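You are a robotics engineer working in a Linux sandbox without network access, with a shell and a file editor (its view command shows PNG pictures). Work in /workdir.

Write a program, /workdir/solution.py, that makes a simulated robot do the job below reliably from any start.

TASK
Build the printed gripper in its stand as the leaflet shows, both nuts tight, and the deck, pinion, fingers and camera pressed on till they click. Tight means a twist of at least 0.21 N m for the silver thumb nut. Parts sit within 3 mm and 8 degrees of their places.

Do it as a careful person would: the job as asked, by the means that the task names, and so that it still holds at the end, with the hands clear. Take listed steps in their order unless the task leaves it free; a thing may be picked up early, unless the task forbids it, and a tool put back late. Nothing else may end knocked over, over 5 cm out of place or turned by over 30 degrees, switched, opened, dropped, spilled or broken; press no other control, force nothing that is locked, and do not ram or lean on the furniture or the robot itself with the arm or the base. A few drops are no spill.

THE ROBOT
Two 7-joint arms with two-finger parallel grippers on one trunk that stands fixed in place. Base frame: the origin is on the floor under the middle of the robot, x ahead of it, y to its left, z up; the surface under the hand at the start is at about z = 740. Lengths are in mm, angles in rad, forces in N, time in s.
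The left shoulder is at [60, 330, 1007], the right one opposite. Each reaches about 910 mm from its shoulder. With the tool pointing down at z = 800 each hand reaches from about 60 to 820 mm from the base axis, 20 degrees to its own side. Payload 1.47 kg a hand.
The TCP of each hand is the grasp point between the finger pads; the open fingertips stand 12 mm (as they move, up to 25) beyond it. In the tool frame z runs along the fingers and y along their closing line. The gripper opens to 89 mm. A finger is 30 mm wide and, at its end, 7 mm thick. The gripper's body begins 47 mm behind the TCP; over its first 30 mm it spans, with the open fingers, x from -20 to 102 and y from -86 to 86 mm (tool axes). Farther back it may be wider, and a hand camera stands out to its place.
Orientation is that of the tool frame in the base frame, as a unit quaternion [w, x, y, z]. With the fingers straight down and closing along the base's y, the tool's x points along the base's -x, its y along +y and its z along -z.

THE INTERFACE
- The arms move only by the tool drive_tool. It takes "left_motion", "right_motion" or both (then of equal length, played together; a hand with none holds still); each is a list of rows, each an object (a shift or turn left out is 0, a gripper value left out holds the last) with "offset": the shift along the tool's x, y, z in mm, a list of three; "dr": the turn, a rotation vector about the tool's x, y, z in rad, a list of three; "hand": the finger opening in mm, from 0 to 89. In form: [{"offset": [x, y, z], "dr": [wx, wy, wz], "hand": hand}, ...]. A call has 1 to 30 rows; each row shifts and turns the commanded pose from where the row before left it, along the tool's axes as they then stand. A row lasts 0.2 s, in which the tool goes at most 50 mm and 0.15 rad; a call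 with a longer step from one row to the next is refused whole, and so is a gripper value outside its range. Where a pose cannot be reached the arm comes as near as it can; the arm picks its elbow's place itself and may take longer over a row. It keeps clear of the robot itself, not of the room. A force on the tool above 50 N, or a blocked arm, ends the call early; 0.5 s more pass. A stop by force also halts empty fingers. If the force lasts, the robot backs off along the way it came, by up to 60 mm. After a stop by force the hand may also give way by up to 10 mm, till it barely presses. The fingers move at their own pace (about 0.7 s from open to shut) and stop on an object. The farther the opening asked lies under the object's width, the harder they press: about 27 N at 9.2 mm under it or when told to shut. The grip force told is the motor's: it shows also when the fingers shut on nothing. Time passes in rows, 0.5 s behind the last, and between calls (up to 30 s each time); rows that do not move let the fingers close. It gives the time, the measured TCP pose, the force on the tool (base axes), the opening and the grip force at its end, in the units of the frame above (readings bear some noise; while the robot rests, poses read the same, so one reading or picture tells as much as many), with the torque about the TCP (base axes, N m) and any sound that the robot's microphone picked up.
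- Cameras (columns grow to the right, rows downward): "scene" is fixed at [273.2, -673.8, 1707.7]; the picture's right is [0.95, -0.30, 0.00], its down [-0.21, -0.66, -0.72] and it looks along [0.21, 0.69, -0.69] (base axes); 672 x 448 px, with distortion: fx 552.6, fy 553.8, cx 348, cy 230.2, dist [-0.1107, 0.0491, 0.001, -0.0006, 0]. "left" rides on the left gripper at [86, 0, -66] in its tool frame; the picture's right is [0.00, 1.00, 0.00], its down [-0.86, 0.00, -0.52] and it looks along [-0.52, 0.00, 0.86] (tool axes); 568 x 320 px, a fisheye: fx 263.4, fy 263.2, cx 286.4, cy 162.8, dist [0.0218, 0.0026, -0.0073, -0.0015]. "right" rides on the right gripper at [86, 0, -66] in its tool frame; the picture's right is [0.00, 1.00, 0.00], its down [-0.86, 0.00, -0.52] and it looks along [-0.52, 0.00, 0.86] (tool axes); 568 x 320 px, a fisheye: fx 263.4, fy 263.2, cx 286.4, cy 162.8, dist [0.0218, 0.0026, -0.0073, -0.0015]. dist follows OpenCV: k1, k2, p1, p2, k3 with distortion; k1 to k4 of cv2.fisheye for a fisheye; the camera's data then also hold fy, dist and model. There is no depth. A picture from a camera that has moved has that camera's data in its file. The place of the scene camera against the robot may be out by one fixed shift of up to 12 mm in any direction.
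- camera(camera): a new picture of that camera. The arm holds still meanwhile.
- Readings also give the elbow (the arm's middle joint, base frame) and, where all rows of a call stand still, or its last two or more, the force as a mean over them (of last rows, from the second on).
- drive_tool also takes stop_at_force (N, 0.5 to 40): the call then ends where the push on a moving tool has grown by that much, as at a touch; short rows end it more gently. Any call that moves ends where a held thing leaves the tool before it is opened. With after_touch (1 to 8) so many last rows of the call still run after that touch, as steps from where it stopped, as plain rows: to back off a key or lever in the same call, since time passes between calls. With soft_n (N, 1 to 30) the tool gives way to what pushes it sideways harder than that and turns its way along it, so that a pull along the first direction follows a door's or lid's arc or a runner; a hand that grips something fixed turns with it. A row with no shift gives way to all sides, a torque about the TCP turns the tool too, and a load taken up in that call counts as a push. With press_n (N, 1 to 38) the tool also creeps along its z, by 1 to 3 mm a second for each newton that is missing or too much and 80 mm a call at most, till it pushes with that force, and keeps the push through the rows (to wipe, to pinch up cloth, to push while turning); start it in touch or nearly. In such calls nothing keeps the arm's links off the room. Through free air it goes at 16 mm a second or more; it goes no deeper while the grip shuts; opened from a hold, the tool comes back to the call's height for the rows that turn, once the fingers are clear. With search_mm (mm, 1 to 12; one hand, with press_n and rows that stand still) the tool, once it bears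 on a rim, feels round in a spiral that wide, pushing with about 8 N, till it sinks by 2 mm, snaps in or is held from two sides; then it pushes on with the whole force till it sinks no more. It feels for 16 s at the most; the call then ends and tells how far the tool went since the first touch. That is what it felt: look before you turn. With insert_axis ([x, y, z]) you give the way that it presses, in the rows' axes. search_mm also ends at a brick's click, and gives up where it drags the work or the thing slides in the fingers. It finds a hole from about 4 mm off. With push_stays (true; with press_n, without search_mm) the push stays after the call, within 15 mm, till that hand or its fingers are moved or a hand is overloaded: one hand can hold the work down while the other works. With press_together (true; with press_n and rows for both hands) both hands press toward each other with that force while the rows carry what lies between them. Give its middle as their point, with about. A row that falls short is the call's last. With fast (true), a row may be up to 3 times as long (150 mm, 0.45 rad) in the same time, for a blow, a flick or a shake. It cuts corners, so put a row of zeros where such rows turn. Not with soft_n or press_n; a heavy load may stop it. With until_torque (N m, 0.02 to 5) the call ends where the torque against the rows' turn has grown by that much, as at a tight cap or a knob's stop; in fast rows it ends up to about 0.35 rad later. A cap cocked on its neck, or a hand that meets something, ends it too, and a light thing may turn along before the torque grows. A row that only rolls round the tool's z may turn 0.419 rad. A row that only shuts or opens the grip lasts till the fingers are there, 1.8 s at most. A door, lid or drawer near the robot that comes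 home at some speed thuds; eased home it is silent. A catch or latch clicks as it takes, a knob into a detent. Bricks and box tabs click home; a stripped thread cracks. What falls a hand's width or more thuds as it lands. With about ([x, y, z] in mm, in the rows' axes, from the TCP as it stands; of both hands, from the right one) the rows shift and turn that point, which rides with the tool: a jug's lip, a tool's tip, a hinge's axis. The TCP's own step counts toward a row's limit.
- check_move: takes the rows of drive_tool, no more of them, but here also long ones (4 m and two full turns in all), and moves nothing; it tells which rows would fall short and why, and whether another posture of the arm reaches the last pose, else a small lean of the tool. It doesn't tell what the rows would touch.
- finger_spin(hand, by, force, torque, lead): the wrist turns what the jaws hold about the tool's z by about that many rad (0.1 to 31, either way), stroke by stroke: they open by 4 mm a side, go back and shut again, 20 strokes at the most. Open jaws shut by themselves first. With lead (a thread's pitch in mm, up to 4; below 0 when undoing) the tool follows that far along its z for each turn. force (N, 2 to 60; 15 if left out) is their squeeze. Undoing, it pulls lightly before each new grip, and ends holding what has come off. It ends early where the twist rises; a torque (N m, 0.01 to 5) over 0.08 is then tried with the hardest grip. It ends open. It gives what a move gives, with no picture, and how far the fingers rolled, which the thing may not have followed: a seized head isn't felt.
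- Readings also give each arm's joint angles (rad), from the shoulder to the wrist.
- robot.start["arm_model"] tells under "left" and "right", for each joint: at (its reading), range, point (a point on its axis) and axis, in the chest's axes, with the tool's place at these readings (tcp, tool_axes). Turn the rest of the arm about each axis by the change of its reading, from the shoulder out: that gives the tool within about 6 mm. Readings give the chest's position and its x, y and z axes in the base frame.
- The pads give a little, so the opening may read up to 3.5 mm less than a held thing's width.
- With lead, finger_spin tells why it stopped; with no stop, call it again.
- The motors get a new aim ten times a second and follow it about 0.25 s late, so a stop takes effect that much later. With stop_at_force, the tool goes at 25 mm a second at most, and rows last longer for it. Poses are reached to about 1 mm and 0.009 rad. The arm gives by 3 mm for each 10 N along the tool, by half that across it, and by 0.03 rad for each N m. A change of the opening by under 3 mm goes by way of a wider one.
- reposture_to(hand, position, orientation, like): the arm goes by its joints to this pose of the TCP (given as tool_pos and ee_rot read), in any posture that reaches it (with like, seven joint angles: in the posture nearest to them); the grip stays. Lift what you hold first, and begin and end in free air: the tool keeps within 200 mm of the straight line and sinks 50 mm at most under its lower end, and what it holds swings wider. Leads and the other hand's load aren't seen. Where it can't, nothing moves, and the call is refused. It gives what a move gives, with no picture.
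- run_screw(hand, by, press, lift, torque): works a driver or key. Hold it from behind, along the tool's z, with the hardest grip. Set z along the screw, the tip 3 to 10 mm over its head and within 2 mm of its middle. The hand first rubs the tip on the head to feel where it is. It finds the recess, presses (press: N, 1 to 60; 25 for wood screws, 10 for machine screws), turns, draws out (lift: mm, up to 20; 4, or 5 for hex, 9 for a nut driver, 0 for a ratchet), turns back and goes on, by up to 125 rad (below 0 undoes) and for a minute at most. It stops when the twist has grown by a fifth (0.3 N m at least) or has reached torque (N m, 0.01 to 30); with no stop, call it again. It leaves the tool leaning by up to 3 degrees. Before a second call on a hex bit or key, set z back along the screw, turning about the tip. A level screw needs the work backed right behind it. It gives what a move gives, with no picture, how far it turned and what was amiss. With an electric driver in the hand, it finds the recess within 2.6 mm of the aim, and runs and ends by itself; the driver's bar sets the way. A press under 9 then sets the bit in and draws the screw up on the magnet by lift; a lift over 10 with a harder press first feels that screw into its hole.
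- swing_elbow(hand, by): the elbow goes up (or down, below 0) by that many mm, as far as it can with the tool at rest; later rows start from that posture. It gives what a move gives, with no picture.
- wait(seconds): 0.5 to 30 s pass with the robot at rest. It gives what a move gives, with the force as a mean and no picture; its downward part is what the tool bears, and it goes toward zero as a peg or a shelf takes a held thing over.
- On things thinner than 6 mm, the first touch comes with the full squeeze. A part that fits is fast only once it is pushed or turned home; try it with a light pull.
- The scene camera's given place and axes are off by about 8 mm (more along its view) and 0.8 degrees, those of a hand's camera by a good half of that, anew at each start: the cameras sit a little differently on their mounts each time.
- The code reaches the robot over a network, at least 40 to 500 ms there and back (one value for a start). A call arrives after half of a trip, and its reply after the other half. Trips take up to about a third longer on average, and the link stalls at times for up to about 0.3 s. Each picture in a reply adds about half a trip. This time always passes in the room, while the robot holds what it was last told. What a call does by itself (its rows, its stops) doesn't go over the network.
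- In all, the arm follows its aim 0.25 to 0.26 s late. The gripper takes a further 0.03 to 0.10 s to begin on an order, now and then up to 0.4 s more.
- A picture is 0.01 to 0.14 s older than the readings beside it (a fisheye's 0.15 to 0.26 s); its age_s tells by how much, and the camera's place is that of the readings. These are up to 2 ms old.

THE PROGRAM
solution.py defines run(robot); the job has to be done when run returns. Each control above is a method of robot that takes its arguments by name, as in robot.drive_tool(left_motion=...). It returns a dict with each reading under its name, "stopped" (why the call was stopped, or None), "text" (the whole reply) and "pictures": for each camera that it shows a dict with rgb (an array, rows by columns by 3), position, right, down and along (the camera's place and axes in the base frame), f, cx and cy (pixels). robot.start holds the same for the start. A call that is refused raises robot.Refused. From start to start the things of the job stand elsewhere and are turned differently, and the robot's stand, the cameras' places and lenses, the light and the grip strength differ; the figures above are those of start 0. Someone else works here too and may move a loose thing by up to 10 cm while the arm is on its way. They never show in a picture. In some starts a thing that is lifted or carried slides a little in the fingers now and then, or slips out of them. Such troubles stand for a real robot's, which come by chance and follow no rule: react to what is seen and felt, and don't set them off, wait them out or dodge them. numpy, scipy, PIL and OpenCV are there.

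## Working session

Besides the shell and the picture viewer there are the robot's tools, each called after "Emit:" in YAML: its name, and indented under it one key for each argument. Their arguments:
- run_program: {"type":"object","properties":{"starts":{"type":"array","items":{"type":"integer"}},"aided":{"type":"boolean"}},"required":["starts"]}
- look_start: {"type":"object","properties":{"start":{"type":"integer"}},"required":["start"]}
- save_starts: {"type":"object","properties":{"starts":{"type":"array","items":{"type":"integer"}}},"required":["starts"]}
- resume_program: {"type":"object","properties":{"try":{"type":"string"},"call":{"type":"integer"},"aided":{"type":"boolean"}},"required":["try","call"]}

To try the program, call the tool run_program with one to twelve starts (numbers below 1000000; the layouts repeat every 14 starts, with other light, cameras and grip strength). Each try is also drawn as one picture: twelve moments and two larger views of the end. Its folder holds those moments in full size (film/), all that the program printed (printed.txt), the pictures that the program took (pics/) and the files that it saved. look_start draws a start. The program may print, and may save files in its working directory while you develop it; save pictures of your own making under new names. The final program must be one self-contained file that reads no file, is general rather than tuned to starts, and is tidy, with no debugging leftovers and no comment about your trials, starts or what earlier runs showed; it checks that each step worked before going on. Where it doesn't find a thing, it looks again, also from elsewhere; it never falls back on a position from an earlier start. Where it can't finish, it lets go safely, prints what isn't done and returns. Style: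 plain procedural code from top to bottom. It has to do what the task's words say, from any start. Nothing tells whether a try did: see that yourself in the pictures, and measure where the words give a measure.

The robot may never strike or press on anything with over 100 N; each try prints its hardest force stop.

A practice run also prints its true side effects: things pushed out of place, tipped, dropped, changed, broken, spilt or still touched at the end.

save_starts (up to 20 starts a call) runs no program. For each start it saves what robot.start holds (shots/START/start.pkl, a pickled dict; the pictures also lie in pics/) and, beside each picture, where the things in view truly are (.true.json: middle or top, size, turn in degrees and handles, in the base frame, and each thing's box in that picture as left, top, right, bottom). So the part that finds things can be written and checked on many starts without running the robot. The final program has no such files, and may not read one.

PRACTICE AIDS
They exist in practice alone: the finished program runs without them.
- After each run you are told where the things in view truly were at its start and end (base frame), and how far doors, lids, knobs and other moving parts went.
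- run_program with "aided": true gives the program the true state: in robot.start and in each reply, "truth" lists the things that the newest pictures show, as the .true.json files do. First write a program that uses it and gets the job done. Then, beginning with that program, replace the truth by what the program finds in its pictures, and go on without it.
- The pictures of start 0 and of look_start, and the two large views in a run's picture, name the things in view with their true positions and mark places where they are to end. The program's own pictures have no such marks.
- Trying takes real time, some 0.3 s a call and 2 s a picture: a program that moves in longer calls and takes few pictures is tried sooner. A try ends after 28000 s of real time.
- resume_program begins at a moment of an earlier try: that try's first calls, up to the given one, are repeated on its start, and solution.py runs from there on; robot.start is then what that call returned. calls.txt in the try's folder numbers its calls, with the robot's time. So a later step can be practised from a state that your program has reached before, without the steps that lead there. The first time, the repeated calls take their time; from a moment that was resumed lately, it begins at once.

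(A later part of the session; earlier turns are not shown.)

Emit:
run_program:
  starts: [100,101,102,103,104,105,106]

```text
start 100: the program ran to its end; ended at 1687 s after 783 calls; force stops 0; side effects: none; picture: runs/026_start100/film.png
truly, at the start (base frame, mm): motor case middle [400.0, 363.0, 764.0], turned -155.0 degrees; stepper motor middle [700.0, 533.0, 770.0], turned 150.0 degrees; deck cover middle [747.0, 135.0, 756.0], turned -91.0 degrees; camera mast middle [662.0, 83.0, 773.0], turned -81.0 degrees; driver board middle [444.0, 200.0, 746.0], turned -33.0 degrees; toothed rack middle [551.0, 475.0, 759.0], turned 65.0 degrees; rubber tip middle [436.0, 90.0, 752.0], turned -156.0 degrees; toothed rack middle [593.0, 382.0, 759.0], turned -137.0 degrees; rubber tip middle [330.0, 122.0, 752.0], turned -60.0 degrees; slide deck middle [734.0, 398.0, 755.0], turned -38.0 degrees; pinion middle [537.0, 176.0, 751.0], turned 17.0 degrees; wrist camera middle [645.0, -34.0, 753.0], turned -174.0 degrees; gripper finger middle [370.0, -18.0, 769.0], turned 2.0 degrees; silver thumb nut middle [475.0, 138.0, 751.0], turned 88.0 degrees; gripper finger middle [832.0, -85.0, 769.0], turned 171.0 degrees; silver thumb nut middle [589.0, 75.0, 751.0], turned -130.0 degrees
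truly, at the end (base frame, mm): motor case middle [605.0, 240.0, 772.0], turned -90.0 degrees; deck cover middle [605.0, 240.0, 811.0], turned -90.0 degrees; camera mast middle [568.0, 240.0, 823.0], turned 0.0 degrees; driver board middle [642.0, 240.0, 813.0], turned -90.0 degrees; rubber tip middle [603.0, 221.0, 868.0], turned -91.0 degrees; rubber tip middle [608.0, 260.0, 868.0], turned -90.0 degrees; slide deck middle [603.0, 240.0, 805.0], turned -90.0 degrees; pinion middle [605.0, 240.0, 807.0], turned 147.0 degrees; wrist camera middle [568.0, 240.0, 856.0], turned -142.0 degrees; gripper finger middle [613.0, 213.0, 847.0], turned -90.0 degrees; silver thumb nut middle [605.0, 314.0, 825.0], turned 150.0 degrees; gripper finger middle [597.0, 268.0, 847.0], turned 91.0 degrees; silver thumb nut middle [605.0, 166.0, 825.0], turned -103.0 degrees; brown mailer left front ear middle [486.0, -384.0, 741.0], turned to -0.0 degrees (shut 90.0, open 0.0); brown mailer front wall middle [485.0, -500.0, 741.0], turned to 0.0 degrees (shut 90.0, open 0.0); brown mailer left outer wall middle [575.0, -375.0, 741.0], turned to -0.0 degrees (shut 90.0, open 0.0)
truly, parts that move: brown mailer front wall turns from 90 (shut) to 0 (open) degrees: 0 at the start, 0 to 0 on the way, 0 at the end; brown mailer left front ear turns from 90 (shut) to 0 (open) degrees: -0 at the start, -0 to -0 on the way, -0 at the end; brown mailer left outer wall turns from 90 (shut) to 0 (open) degrees: -0 at the start, -0 to -0 on the way, -0 at the end
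motor: something lies where the motor was to be set down
left nut: the nut is not as it was
left finger: the finger slipped out of the fingers
board: the board slipped out of the fingers
The gripper is built.

start 101: the program ran to its end; ended at 1672 s after 831 calls; force stops 0; side effects: none; picture: runs/026_start101/film.png
truly, at the start (base frame, mm): motor case middle [478.0, -11.0, 764.0], turned -84.0 degrees; stepper motor middle [599.0, -37.0, 770.0], turned -49.0 degrees; deck cover middle [782.0, 93.0, 756.0], turned -90.0 degrees; camera mast middle [761.0, -113.0, 773.0], turned -112.0 degrees; driver board middle [677.0, -9.0, 746.0], turned 172.0 degrees; toothed rack middle [503.0, 385.0, 759.0], turned -58.0 degrees; rubber tip middle [526.0, 82.0, 752.0], turned 95.0 degrees; toothed rack middle [396.0, 202.0, 759.0], turned 173.0 degrees; rubber tip middle [698.0, 89.0, 752.0], turned 5.0 degrees; slide deck middle [733.0, 333.0, 755.0], turned -112.0 degrees; pinion middle [438.0, 339.0, 751.0], turned 173.0 degrees; wrist camera middle [763.0, -239.0, 753.0], turned -26.0 degrees; gripper finger middle [626.0, -117.0, 769.0], turned -153.0 degrees; silver thumb nut middle [468.0, 179.0, 751.0], turned -130.0 degrees; gripper finger middle [492.0, 286.0, 769.0], turned 176.0 degrees; silver thumb nut middle [664.0, -183.0, 751.0], turned -66.0 degrees
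truly, at the end (base frame, mm): deck cover middle [605.0, 140.0, 811.0], turned -90.0 degrees; camera mast middle [567.0, 140.0, 823.0], turned -88.0 degrees; driver board middle [643.0, 140.0, 813.0], turned -90.0 degrees; rubber tip middle [602.0, 121.0, 868.0], turned -89.0 degrees; rubber tip middle [608.0, 159.0, 868.0], turned 90.0 degrees; slide deck middle [603.0, 140.0, 805.0], turned -90.0 degrees; pinion middle [605.0, 140.0, 807.0], turned -90.0 degrees; wrist camera middle [567.0, 140.0, 856.0], turned -21.0 degrees; gripper finger middle [597.0, 167.0, 847.0], turned 90.0 degrees; silver thumb nut middle [606.0, 66.0, 825.0], turned -127.0 degrees; gripper finger middle [613.0, 113.0, 847.0], turned -89.0 degrees; silver thumb nut middle [604.0, 214.0, 825.0], turned -87.0 degrees; brown mailer left front ear middle [486.0, -484.0, 741.0], turned to -0.0 degrees (shut 90.0, open 0.0); address label middle [576.0, -285.0, 815.0], turned -90.0 degrees; brown mailer left inner wall middle [575.0, -406.0, 741.0], turned to 0.0 degrees (shut 90.0, open 0.0); brown mailer front wall middle [485.0, -600.0, 741.0], turned to 0.0 degrees (shut 90.0, open 0.0)
truly, parts that move: brown mailer left front ear turns from 90 (shut) to 0 (open) degrees: -0 at the start, -0 to -0 on the way, -0 at the end; brown mailer left inner wall turns from 90 (shut) to 0 (open) degrees: 0 at the start, 0 to 0 on the way, 0 at the end; brown mailer front wall turns from 90 (shut) to 0 (open) degrees: 0 at the start, 0 to 0 on the way, 0 at the end
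board: the board did not go in
The gripper is built.

start 102: the program ran to its end; ended at 1271 s after 630 calls; force stops 0; side effects: none; picture: runs/026_start102/film.png
truly, at the start (base frame, mm): motor case middle [480.0, 153.0, 764.0], turned 152.0 degrees; stepper motor middle [485.0, 417.0, 770.0], turned 14.0 degrees; deck cover middle [753.0, 86.0, 756.0], turned -93.0 degrees; camera mast middle [662.0, -67.0, 773.0], turned -83.0 degrees; driver board middle [778.0, -52.0, 746.0], turned 2.0 degrees; toothed rack middle [420.0, 243.0, 759.0], turned 100.0 degrees; rubber tip middle [730.0, -149.0, 752.0], turned 117.0 degrees; toothed rack middle [591.0, 23.0, 759.0], turned 56.0 degrees; rubber tip middle [661.0, -175.0, 752.0], turned 175.0 degrees; slide deck middle [602.0, 321.0, 755.0], turned 68.0 degrees; pinion middle [733.0, 342.0, 751.0], turned -23.0 degrees; wrist camera middle [650.0, 52.0, 753.0], turned -137.0 degrees; gripper finger middle [574.0, -61.0, 769.0], turned 26.0 degrees; silver thumb nut middle [736.0, 209.0, 751.0], turned 177.0 degrees; gripper finger middle [480.0, -100.0, 769.0], turned 80.0 degrees; silver thumb nut middle [483.0, 18.0, 751.0], turned 96.0 degrees
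truly, at the end (base frame, mm): deck cover middle [606.0, 140.0, 811.0], turned 89.0 degrees; camera mast middle [568.0, 140.0, 823.0], turned -2.0 degrees; driver board middle [641.0, 140.0, 813.0], turned -91.0 degrees; toothed rack middle [621.0, 130.0, 815.0], turned -90.0 degrees; rubber tip middle [603.0, 120.0, 868.0], turned -91.0 degrees; rubber tip middle [608.0, 158.0, 868.0], turned -90.0 degrees; slide deck middle [603.0, 140.0, 805.0], turned -91.0 degrees; pinion middle [605.0, 140.0, 807.0], turned -121.0 degrees; wrist camera middle [568.0, 140.0, 856.0], turned -109.0 degrees; gripper finger middle [613.0, 112.0, 847.0], turned -91.0 degrees; silver thumb nut middle [606.0, 213.0, 825.0], turned -56.0 degrees; gripper finger middle [598.0, 167.0, 847.0], turned 90.0 degrees; silver thumb nut middle [605.0, 65.0, 825.0], turned 100.0 degrees; brown mailer left front ear middle [486.0, -484.0, 741.0], turned to -0.0 degrees (shut 90.0, open 0.0); address label middle [576.0, -285.0, 815.0], turned -90.0 degrees; brown mailer left inner wall middle [575.0, -406.0, 741.0], turned to 0.0 degrees (shut 90.0, open 0.0)
truly, parts that move: brown mailer left front ear turns from 90 (shut) to 0 (open) degrees: -0 at the start, -0 to -0 on the way, -0 at the end; brown mailer left inner wall turns from 90 (shut) to 0 (open) degrees: 0 at the start, 0 to 0 on the way, 0 at the end
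The gripper is built.

start 103: the program ran to its end; ended at 1335 s after 671 calls; force stops 0; side effects: none; picture: runs/026_start103/film.png
truly, at the start (base frame, mm): motor case middle [461.0, 175.0, 764.0], turned 109.0 degrees; stepper motor middle [469.0, -3.0, 770.0], turned -90.0 degrees; deck cover middle [789.0, 105.0, 756.0], turned -95.0 degrees; camera mast middle [797.0, -132.0, 773.0], turned -81.0 degrees; driver board middle [622.0, 277.0, 746.0], turned -58.0 degrees; toothed rack middle [399.0, 355.0, 759.0], turned 25.0 degrees; rubber tip middle [715.0, -43.0, 752.0], turned 55.0 degrees; toothed rack middle [555.0, 41.0, 759.0], turned -160.0 degrees; rubber tip middle [693.0, -132.0, 752.0], turned 133.0 degrees; slide deck middle [745.0, 355.0, 755.0], turned -78.0 degrees; pinion middle [587.0, 412.0, 751.0], turned 144.0 degrees; wrist camera middle [694.0, 177.0, 753.0], turned -84.0 degrees; gripper finger middle [397.0, 164.0, 769.0], turned -179.0 degrees; silver thumb nut middle [721.0, 43.0, 751.0], turned -178.0 degrees; gripper finger middle [431.0, 90.0, 769.0], turned -56.0 degrees; silver thumb nut middle [628.0, 9.0, 751.0], turned -15.0 degrees
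truly, at the end (base frame, mm): motor case middle [605.0, 140.0, 772.0], turned -90.0 degrees; stepper motor middle [606.0, 140.0, 783.0], turned 0.0 degrees; deck cover middle [605.0, 139.0, 811.0], turned 90.0 degrees; camera mast middle [567.0, 140.0, 823.0], turned -91.0 degrees; driver board middle [643.0, 139.0, 813.0], turned -90.0 degrees; rubber tip middle [603.0, 121.0, 868.0], turned 88.0 degrees; rubber tip middle [608.0, 159.0, 868.0], turned 90.0 degrees; slide deck middle [603.0, 140.0, 805.0], turned -90.0 degrees; pinion middle [606.0, 140.0, 807.0], turned -61.0 degrees; wrist camera middle [567.0, 140.0, 856.0], turned -82.0 degrees; gripper finger middle [598.0, 167.0, 847.0], turned 90.0 degrees; silver thumb nut middle [606.0, 214.0, 825.0], turned -173.0 degrees; gripper finger middle [613.0, 113.0, 847.0], turned -92.0 degrees; silver thumb nut middle [605.0, 66.0, 825.0], turned 12.0 degrees; brown mailer left front ear middle [486.0, -484.0, 741.0], turned to -0.0 degrees (shut 90.0, open 0.0); address label middle [576.0, -285.0, 815.0], turned -90.0 degrees
truly, parts that move: brown mailer left front ear turns from 90 (shut) to 0 (open) degrees: -0 at the start, -0 to -0 on the way, -0 at the end
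The gripper is built.

start 104: the program ran to its end; ended at 1453 s after 563 calls; force stops 0; side effects: none; picture: runs/026_start104/film.png
truly, at the start (base frame, mm): motor case middle [391.0, 235.0, 764.0], turned -72.0 degrees; stepper motor middle [645.0, 313.0, 770.0], turned 17.0 degrees; deck cover middle [779.0, 110.0, 756.0], turned -89.0 degrees; camera mast middle [680.0, -164.0, 773.0], turned -70.0 degrees; driver board middle [422.0, -64.0, 746.0], turned -56.0 degrees; toothed rack middle [539.0, 349.0, 759.0], turned 126.0 degrees; rubber tip middle [361.0, -63.0, 752.0], turned 179.0 degrees; toothed rack middle [714.0, 61.0, 759.0], turned 66.0 degrees; rubber tip middle [526.0, -15.0, 752.0], turned -88.0 degrees; slide deck middle [758.0, 370.0, 755.0], turned 113.0 degrees; pinion middle [449.0, 134.0, 751.0], turned -59.0 degrees; wrist camera middle [494.0, -118.0, 753.0], turned -5.0 degrees; gripper finger middle [576.0, -4.0, 769.0], turned 121.0 degrees; silver thumb nut middle [547.0, -100.0, 751.0], turned 139.0 degrees; gripper finger middle [373.0, 2.0, 769.0], turned -149.0 degrees; silver thumb nut middle [508.0, 211.0, 751.0], turned 98.0 degrees
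truly, at the end (base frame, mm): motor case middle [605.0, 140.0, 772.0], turned -89.0 degrees; deck cover middle [605.0, 139.0, 811.0], turned 90.0 degrees; camera mast middle [567.0, 139.0, 823.0], turned -92.0 degrees; driver board middle [641.0, 140.0, 813.0], turned -90.0 degrees; rubber tip middle [607.0, 159.0, 868.0], turned 91.0 degrees; rubber tip middle [604.0, 120.0, 868.0], turned 91.0 degrees; slide deck middle [603.0, 140.0, 805.0], turned -90.0 degrees; pinion middle [605.0, 139.0, 807.0], turned -148.0 degrees; wrist camera middle [567.0, 139.0, 856.0], turned 50.0 degrees; gripper finger middle [614.0, 112.0, 847.0], turned -89.0 degrees; silver thumb nut middle [605.0, 214.0, 825.0], turned -66.0 degrees; gripper finger middle [597.0, 167.0, 847.0], turned 91.0 degrees; silver thumb nut middle [606.0, 66.0, 825.0], turned 130.0 degrees; brown mailer left front ear middle [486.0, -484.0, 741.0], turned to -0.0 degrees (shut 90.0, open 0.0); address label middle [576.0, -285.0, 815.0], turned -90.0 degrees; brown mailer left inner wall middle [575.0, -406.0, 741.0], turned to 0.0 degrees (shut 90.0, open 0.0)
truly, parts that move: brown mailer left front ear turns from 90 (shut) to 0 (open) degrees: -0 at the start, -0 to -0 on the way, -0 at the end; brown mailer left inner wall turns from 90 (shut) to 0 (open) degrees: 0 at the start, 0 to 0 on the way, 0 at the end
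The gripper is built.

start 105: the program ran to its end; ended at 1385 s after 671 calls; force stops 0; side effects: none; picture: runs/026_start105/film.png
truly, at the start (base frame, mm): motor case middle [598.0, 29.0, 764.0], turned -136.0 degrees; stepper motor middle [513.0, 297.0, 770.0], turned -52.0 degrees; deck cover middle [784.0, 88.0, 756.0], turned -87.0 degrees; camera mast middle [759.0, -163.0, 773.0], turned -70.0 degrees; driver board middle [520.0, -178.0, 746.0], turned -119.0 degrees; toothed rack middle [389.0, 303.0, 759.0], turned -155.0 degrees; rubber tip middle [666.0, 65.0, 752.0], turned 142.0 degrees; toothed rack middle [402.0, 106.0, 759.0], turned 174.0 degrees; rubber tip middle [466.0, -77.0, 752.0], turned -12.0 degrees; slide deck middle [660.0, 318.0, 755.0], turned 178.0 degrees; pinion middle [542.0, 200.0, 751.0], turned 127.0 degrees; wrist camera middle [612.0, -65.0, 753.0], turned 21.0 degrees; gripper finger middle [484.0, 103.0, 769.0], turned -30.0 degrees; silver thumb nut middle [655.0, -143.0, 751.0], turned -21.0 degrees; gripper finger middle [693.0, 139.0, 769.0], turned -108.0 degrees; silver thumb nut middle [507.0, -20.0, 751.0], turned 130.0 degrees
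truly, at the end (base frame, mm): motor case middle [606.0, 139.0, 772.0], turned -90.0 degrees; deck cover middle [606.0, 139.0, 811.0], turned 90.0 degrees; camera mast middle [568.0, 139.0, 823.0], turned -90.0 degrees; driver board middle [642.0, 139.0, 813.0], turned -90.0 degrees; rubber tip middle [604.0, 120.0, 868.0], turned 90.0 degrees; rubber tip middle [608.0, 158.0, 868.0], turned 90.0 degrees; slide deck middle [603.0, 140.0, 805.0], turned -90.0 degrees; pinion middle [606.0, 140.0, 807.0], turned -30.0 degrees; wrist camera middle [568.0, 139.0, 856.0], turned 78.0 degrees; gripper finger middle [614.0, 113.0, 847.0], turned -89.0 degrees; silver thumb nut middle [606.0, 213.0, 825.0], turned -56.0 degrees; gripper finger middle [598.0, 166.0, 847.0], turned 90.0 degrees; silver thumb nut middle [605.0, 65.0, 825.0], turned -179.0 degrees; brown mailer left front ear middle [486.0, -484.0, 741.0], turned to -0.0 degrees (shut 90.0, open 0.0); address label middle [576.0, -285.0, 815.0], turned -90.0 degrees; brown mailer left inner wall middle [575.0, -406.0, 741.0], turned to 0.0 degrees (shut 90.0, open 0.0)
truly, parts that move: brown mailer left front ear turns from 90 (shut) to 0 (open) degrees: -0 at the start, -0 to -0 on the way, -0 at the end; brown mailer left inner wall turns from 90 (shut) to 0 (open) degrees: 0 at the start, 0 to 0 on the way, 0 at the end
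right nut: the fingers did not shut on the nut
The gripper is built.

start 106: the program ran to its end; ended at 1241 s after 580 calls; force stops 0; side effects: none; picture: runs/026_start106/film.png
truly, at the start (base frame, mm): motor case middle [525.0, 357.0, 764.0], turned -149.0 degrees; stepper motor middle [530.0, 289.0, 770.0], turned -9.0 degrees; deck cover middle [785.0, 215.0, 756.0], turned -91.0 degrees; camera mast middle [712.0, -78.0, 773.0], turned -115.0 degrees; driver board middle [734.0, 71.0, 746.0], turned 40.0 degrees; toothed rack middle [456.0, 448.0, 759.0], turned 12.0 degrees; rubber tip middle [701.0, 240.0, 752.0], turned 61.0 degrees; toothed rack middle [601.0, 382.0, 759.0], turned -122.0 degrees; rubber tip middle [339.0, 109.0, 752.0], turned 118.0 degrees; slide deck middle [753.0, 411.0, 755.0], turned -102.0 degrees; pinion middle [658.0, 549.0, 751.0], turned -118.0 degrees; wrist camera middle [706.0, 170.0, 753.0], turned -90.0 degrees; gripper finger middle [424.0, 213.0, 769.0], turned 176.0 degrees; silver thumb nut middle [531.0, -66.0, 751.0], turned -85.0 degrees; gripper finger middle [612.0, 85.0, 769.0], turned 75.0 degrees; silver thumb nut middle [615.0, 135.0, 751.0], turned 0.0 degrees
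truly, at the end (base frame, mm): deck cover middle [606.0, 239.0, 811.0], turned 90.0 degrees; camera mast middle [568.0, 240.0, 823.0], turned -92.0 degrees; driver board middle [642.0, 240.0, 813.0], turned -90.0 degrees; rubber tip middle [604.0, 221.0, 868.0], turned 89.0 degrees; rubber tip middle [608.0, 259.0, 868.0], turned 90.0 degrees; slide deck middle [603.0, 240.0, 805.0], turned -90.0 degrees; pinion middle [605.0, 240.0, 807.0], turned 0.0 degrees; wrist camera middle [568.0, 240.0, 856.0], turned -60.0 degrees; gripper finger middle [598.0, 267.0, 847.0], turned 90.0 degrees; silver thumb nut middle [605.0, 314.0, 825.0], turned -53.0 degrees; gripper finger middle [613.0, 213.0, 847.0], turned -91.0 degrees; silver thumb nut middle [606.0, 166.0, 825.0], turned 1.0 degrees; brown mailer left front ear middle [486.0, -384.0, 741.0], turned to -0.0 degrees (shut 90.0, open 0.0); brown mailer front wall middle [485.0, -500.0, 741.0], turned to 0.0 degrees (shut 90.0, open 0.0); brown mailer left outer wall middle [575.0, -375.0, 741.0], turned to -0.0 degrees (shut 90.0, open 0.0); brown mailer left wall top middle [575.0, -340.0, 741.0], turned to 0.0 degrees (shut 90.0, open 0.0)
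truly, parts that move: brown mailer left front ear turns from 90 (shut) to 0 (open) degrees: -0 at the start, -0 to -0 on the way, -0 at the end; brown mailer front wall turns from 90 (shut) to 0 (open) degrees: 0 at the start, 0 to 0 on the way, 0 at the end; brown mailer left outer wall turns from 90 (shut) to 0 (open) degrees: -0 at the start, -0 to -0 on the way, -0 at the end; brown mailer left wall top turns from 90 (shut) to 0 (open) degrees: 0 at the start, 0 to 0 on the way, 0 at the end
The gripper is built.
```

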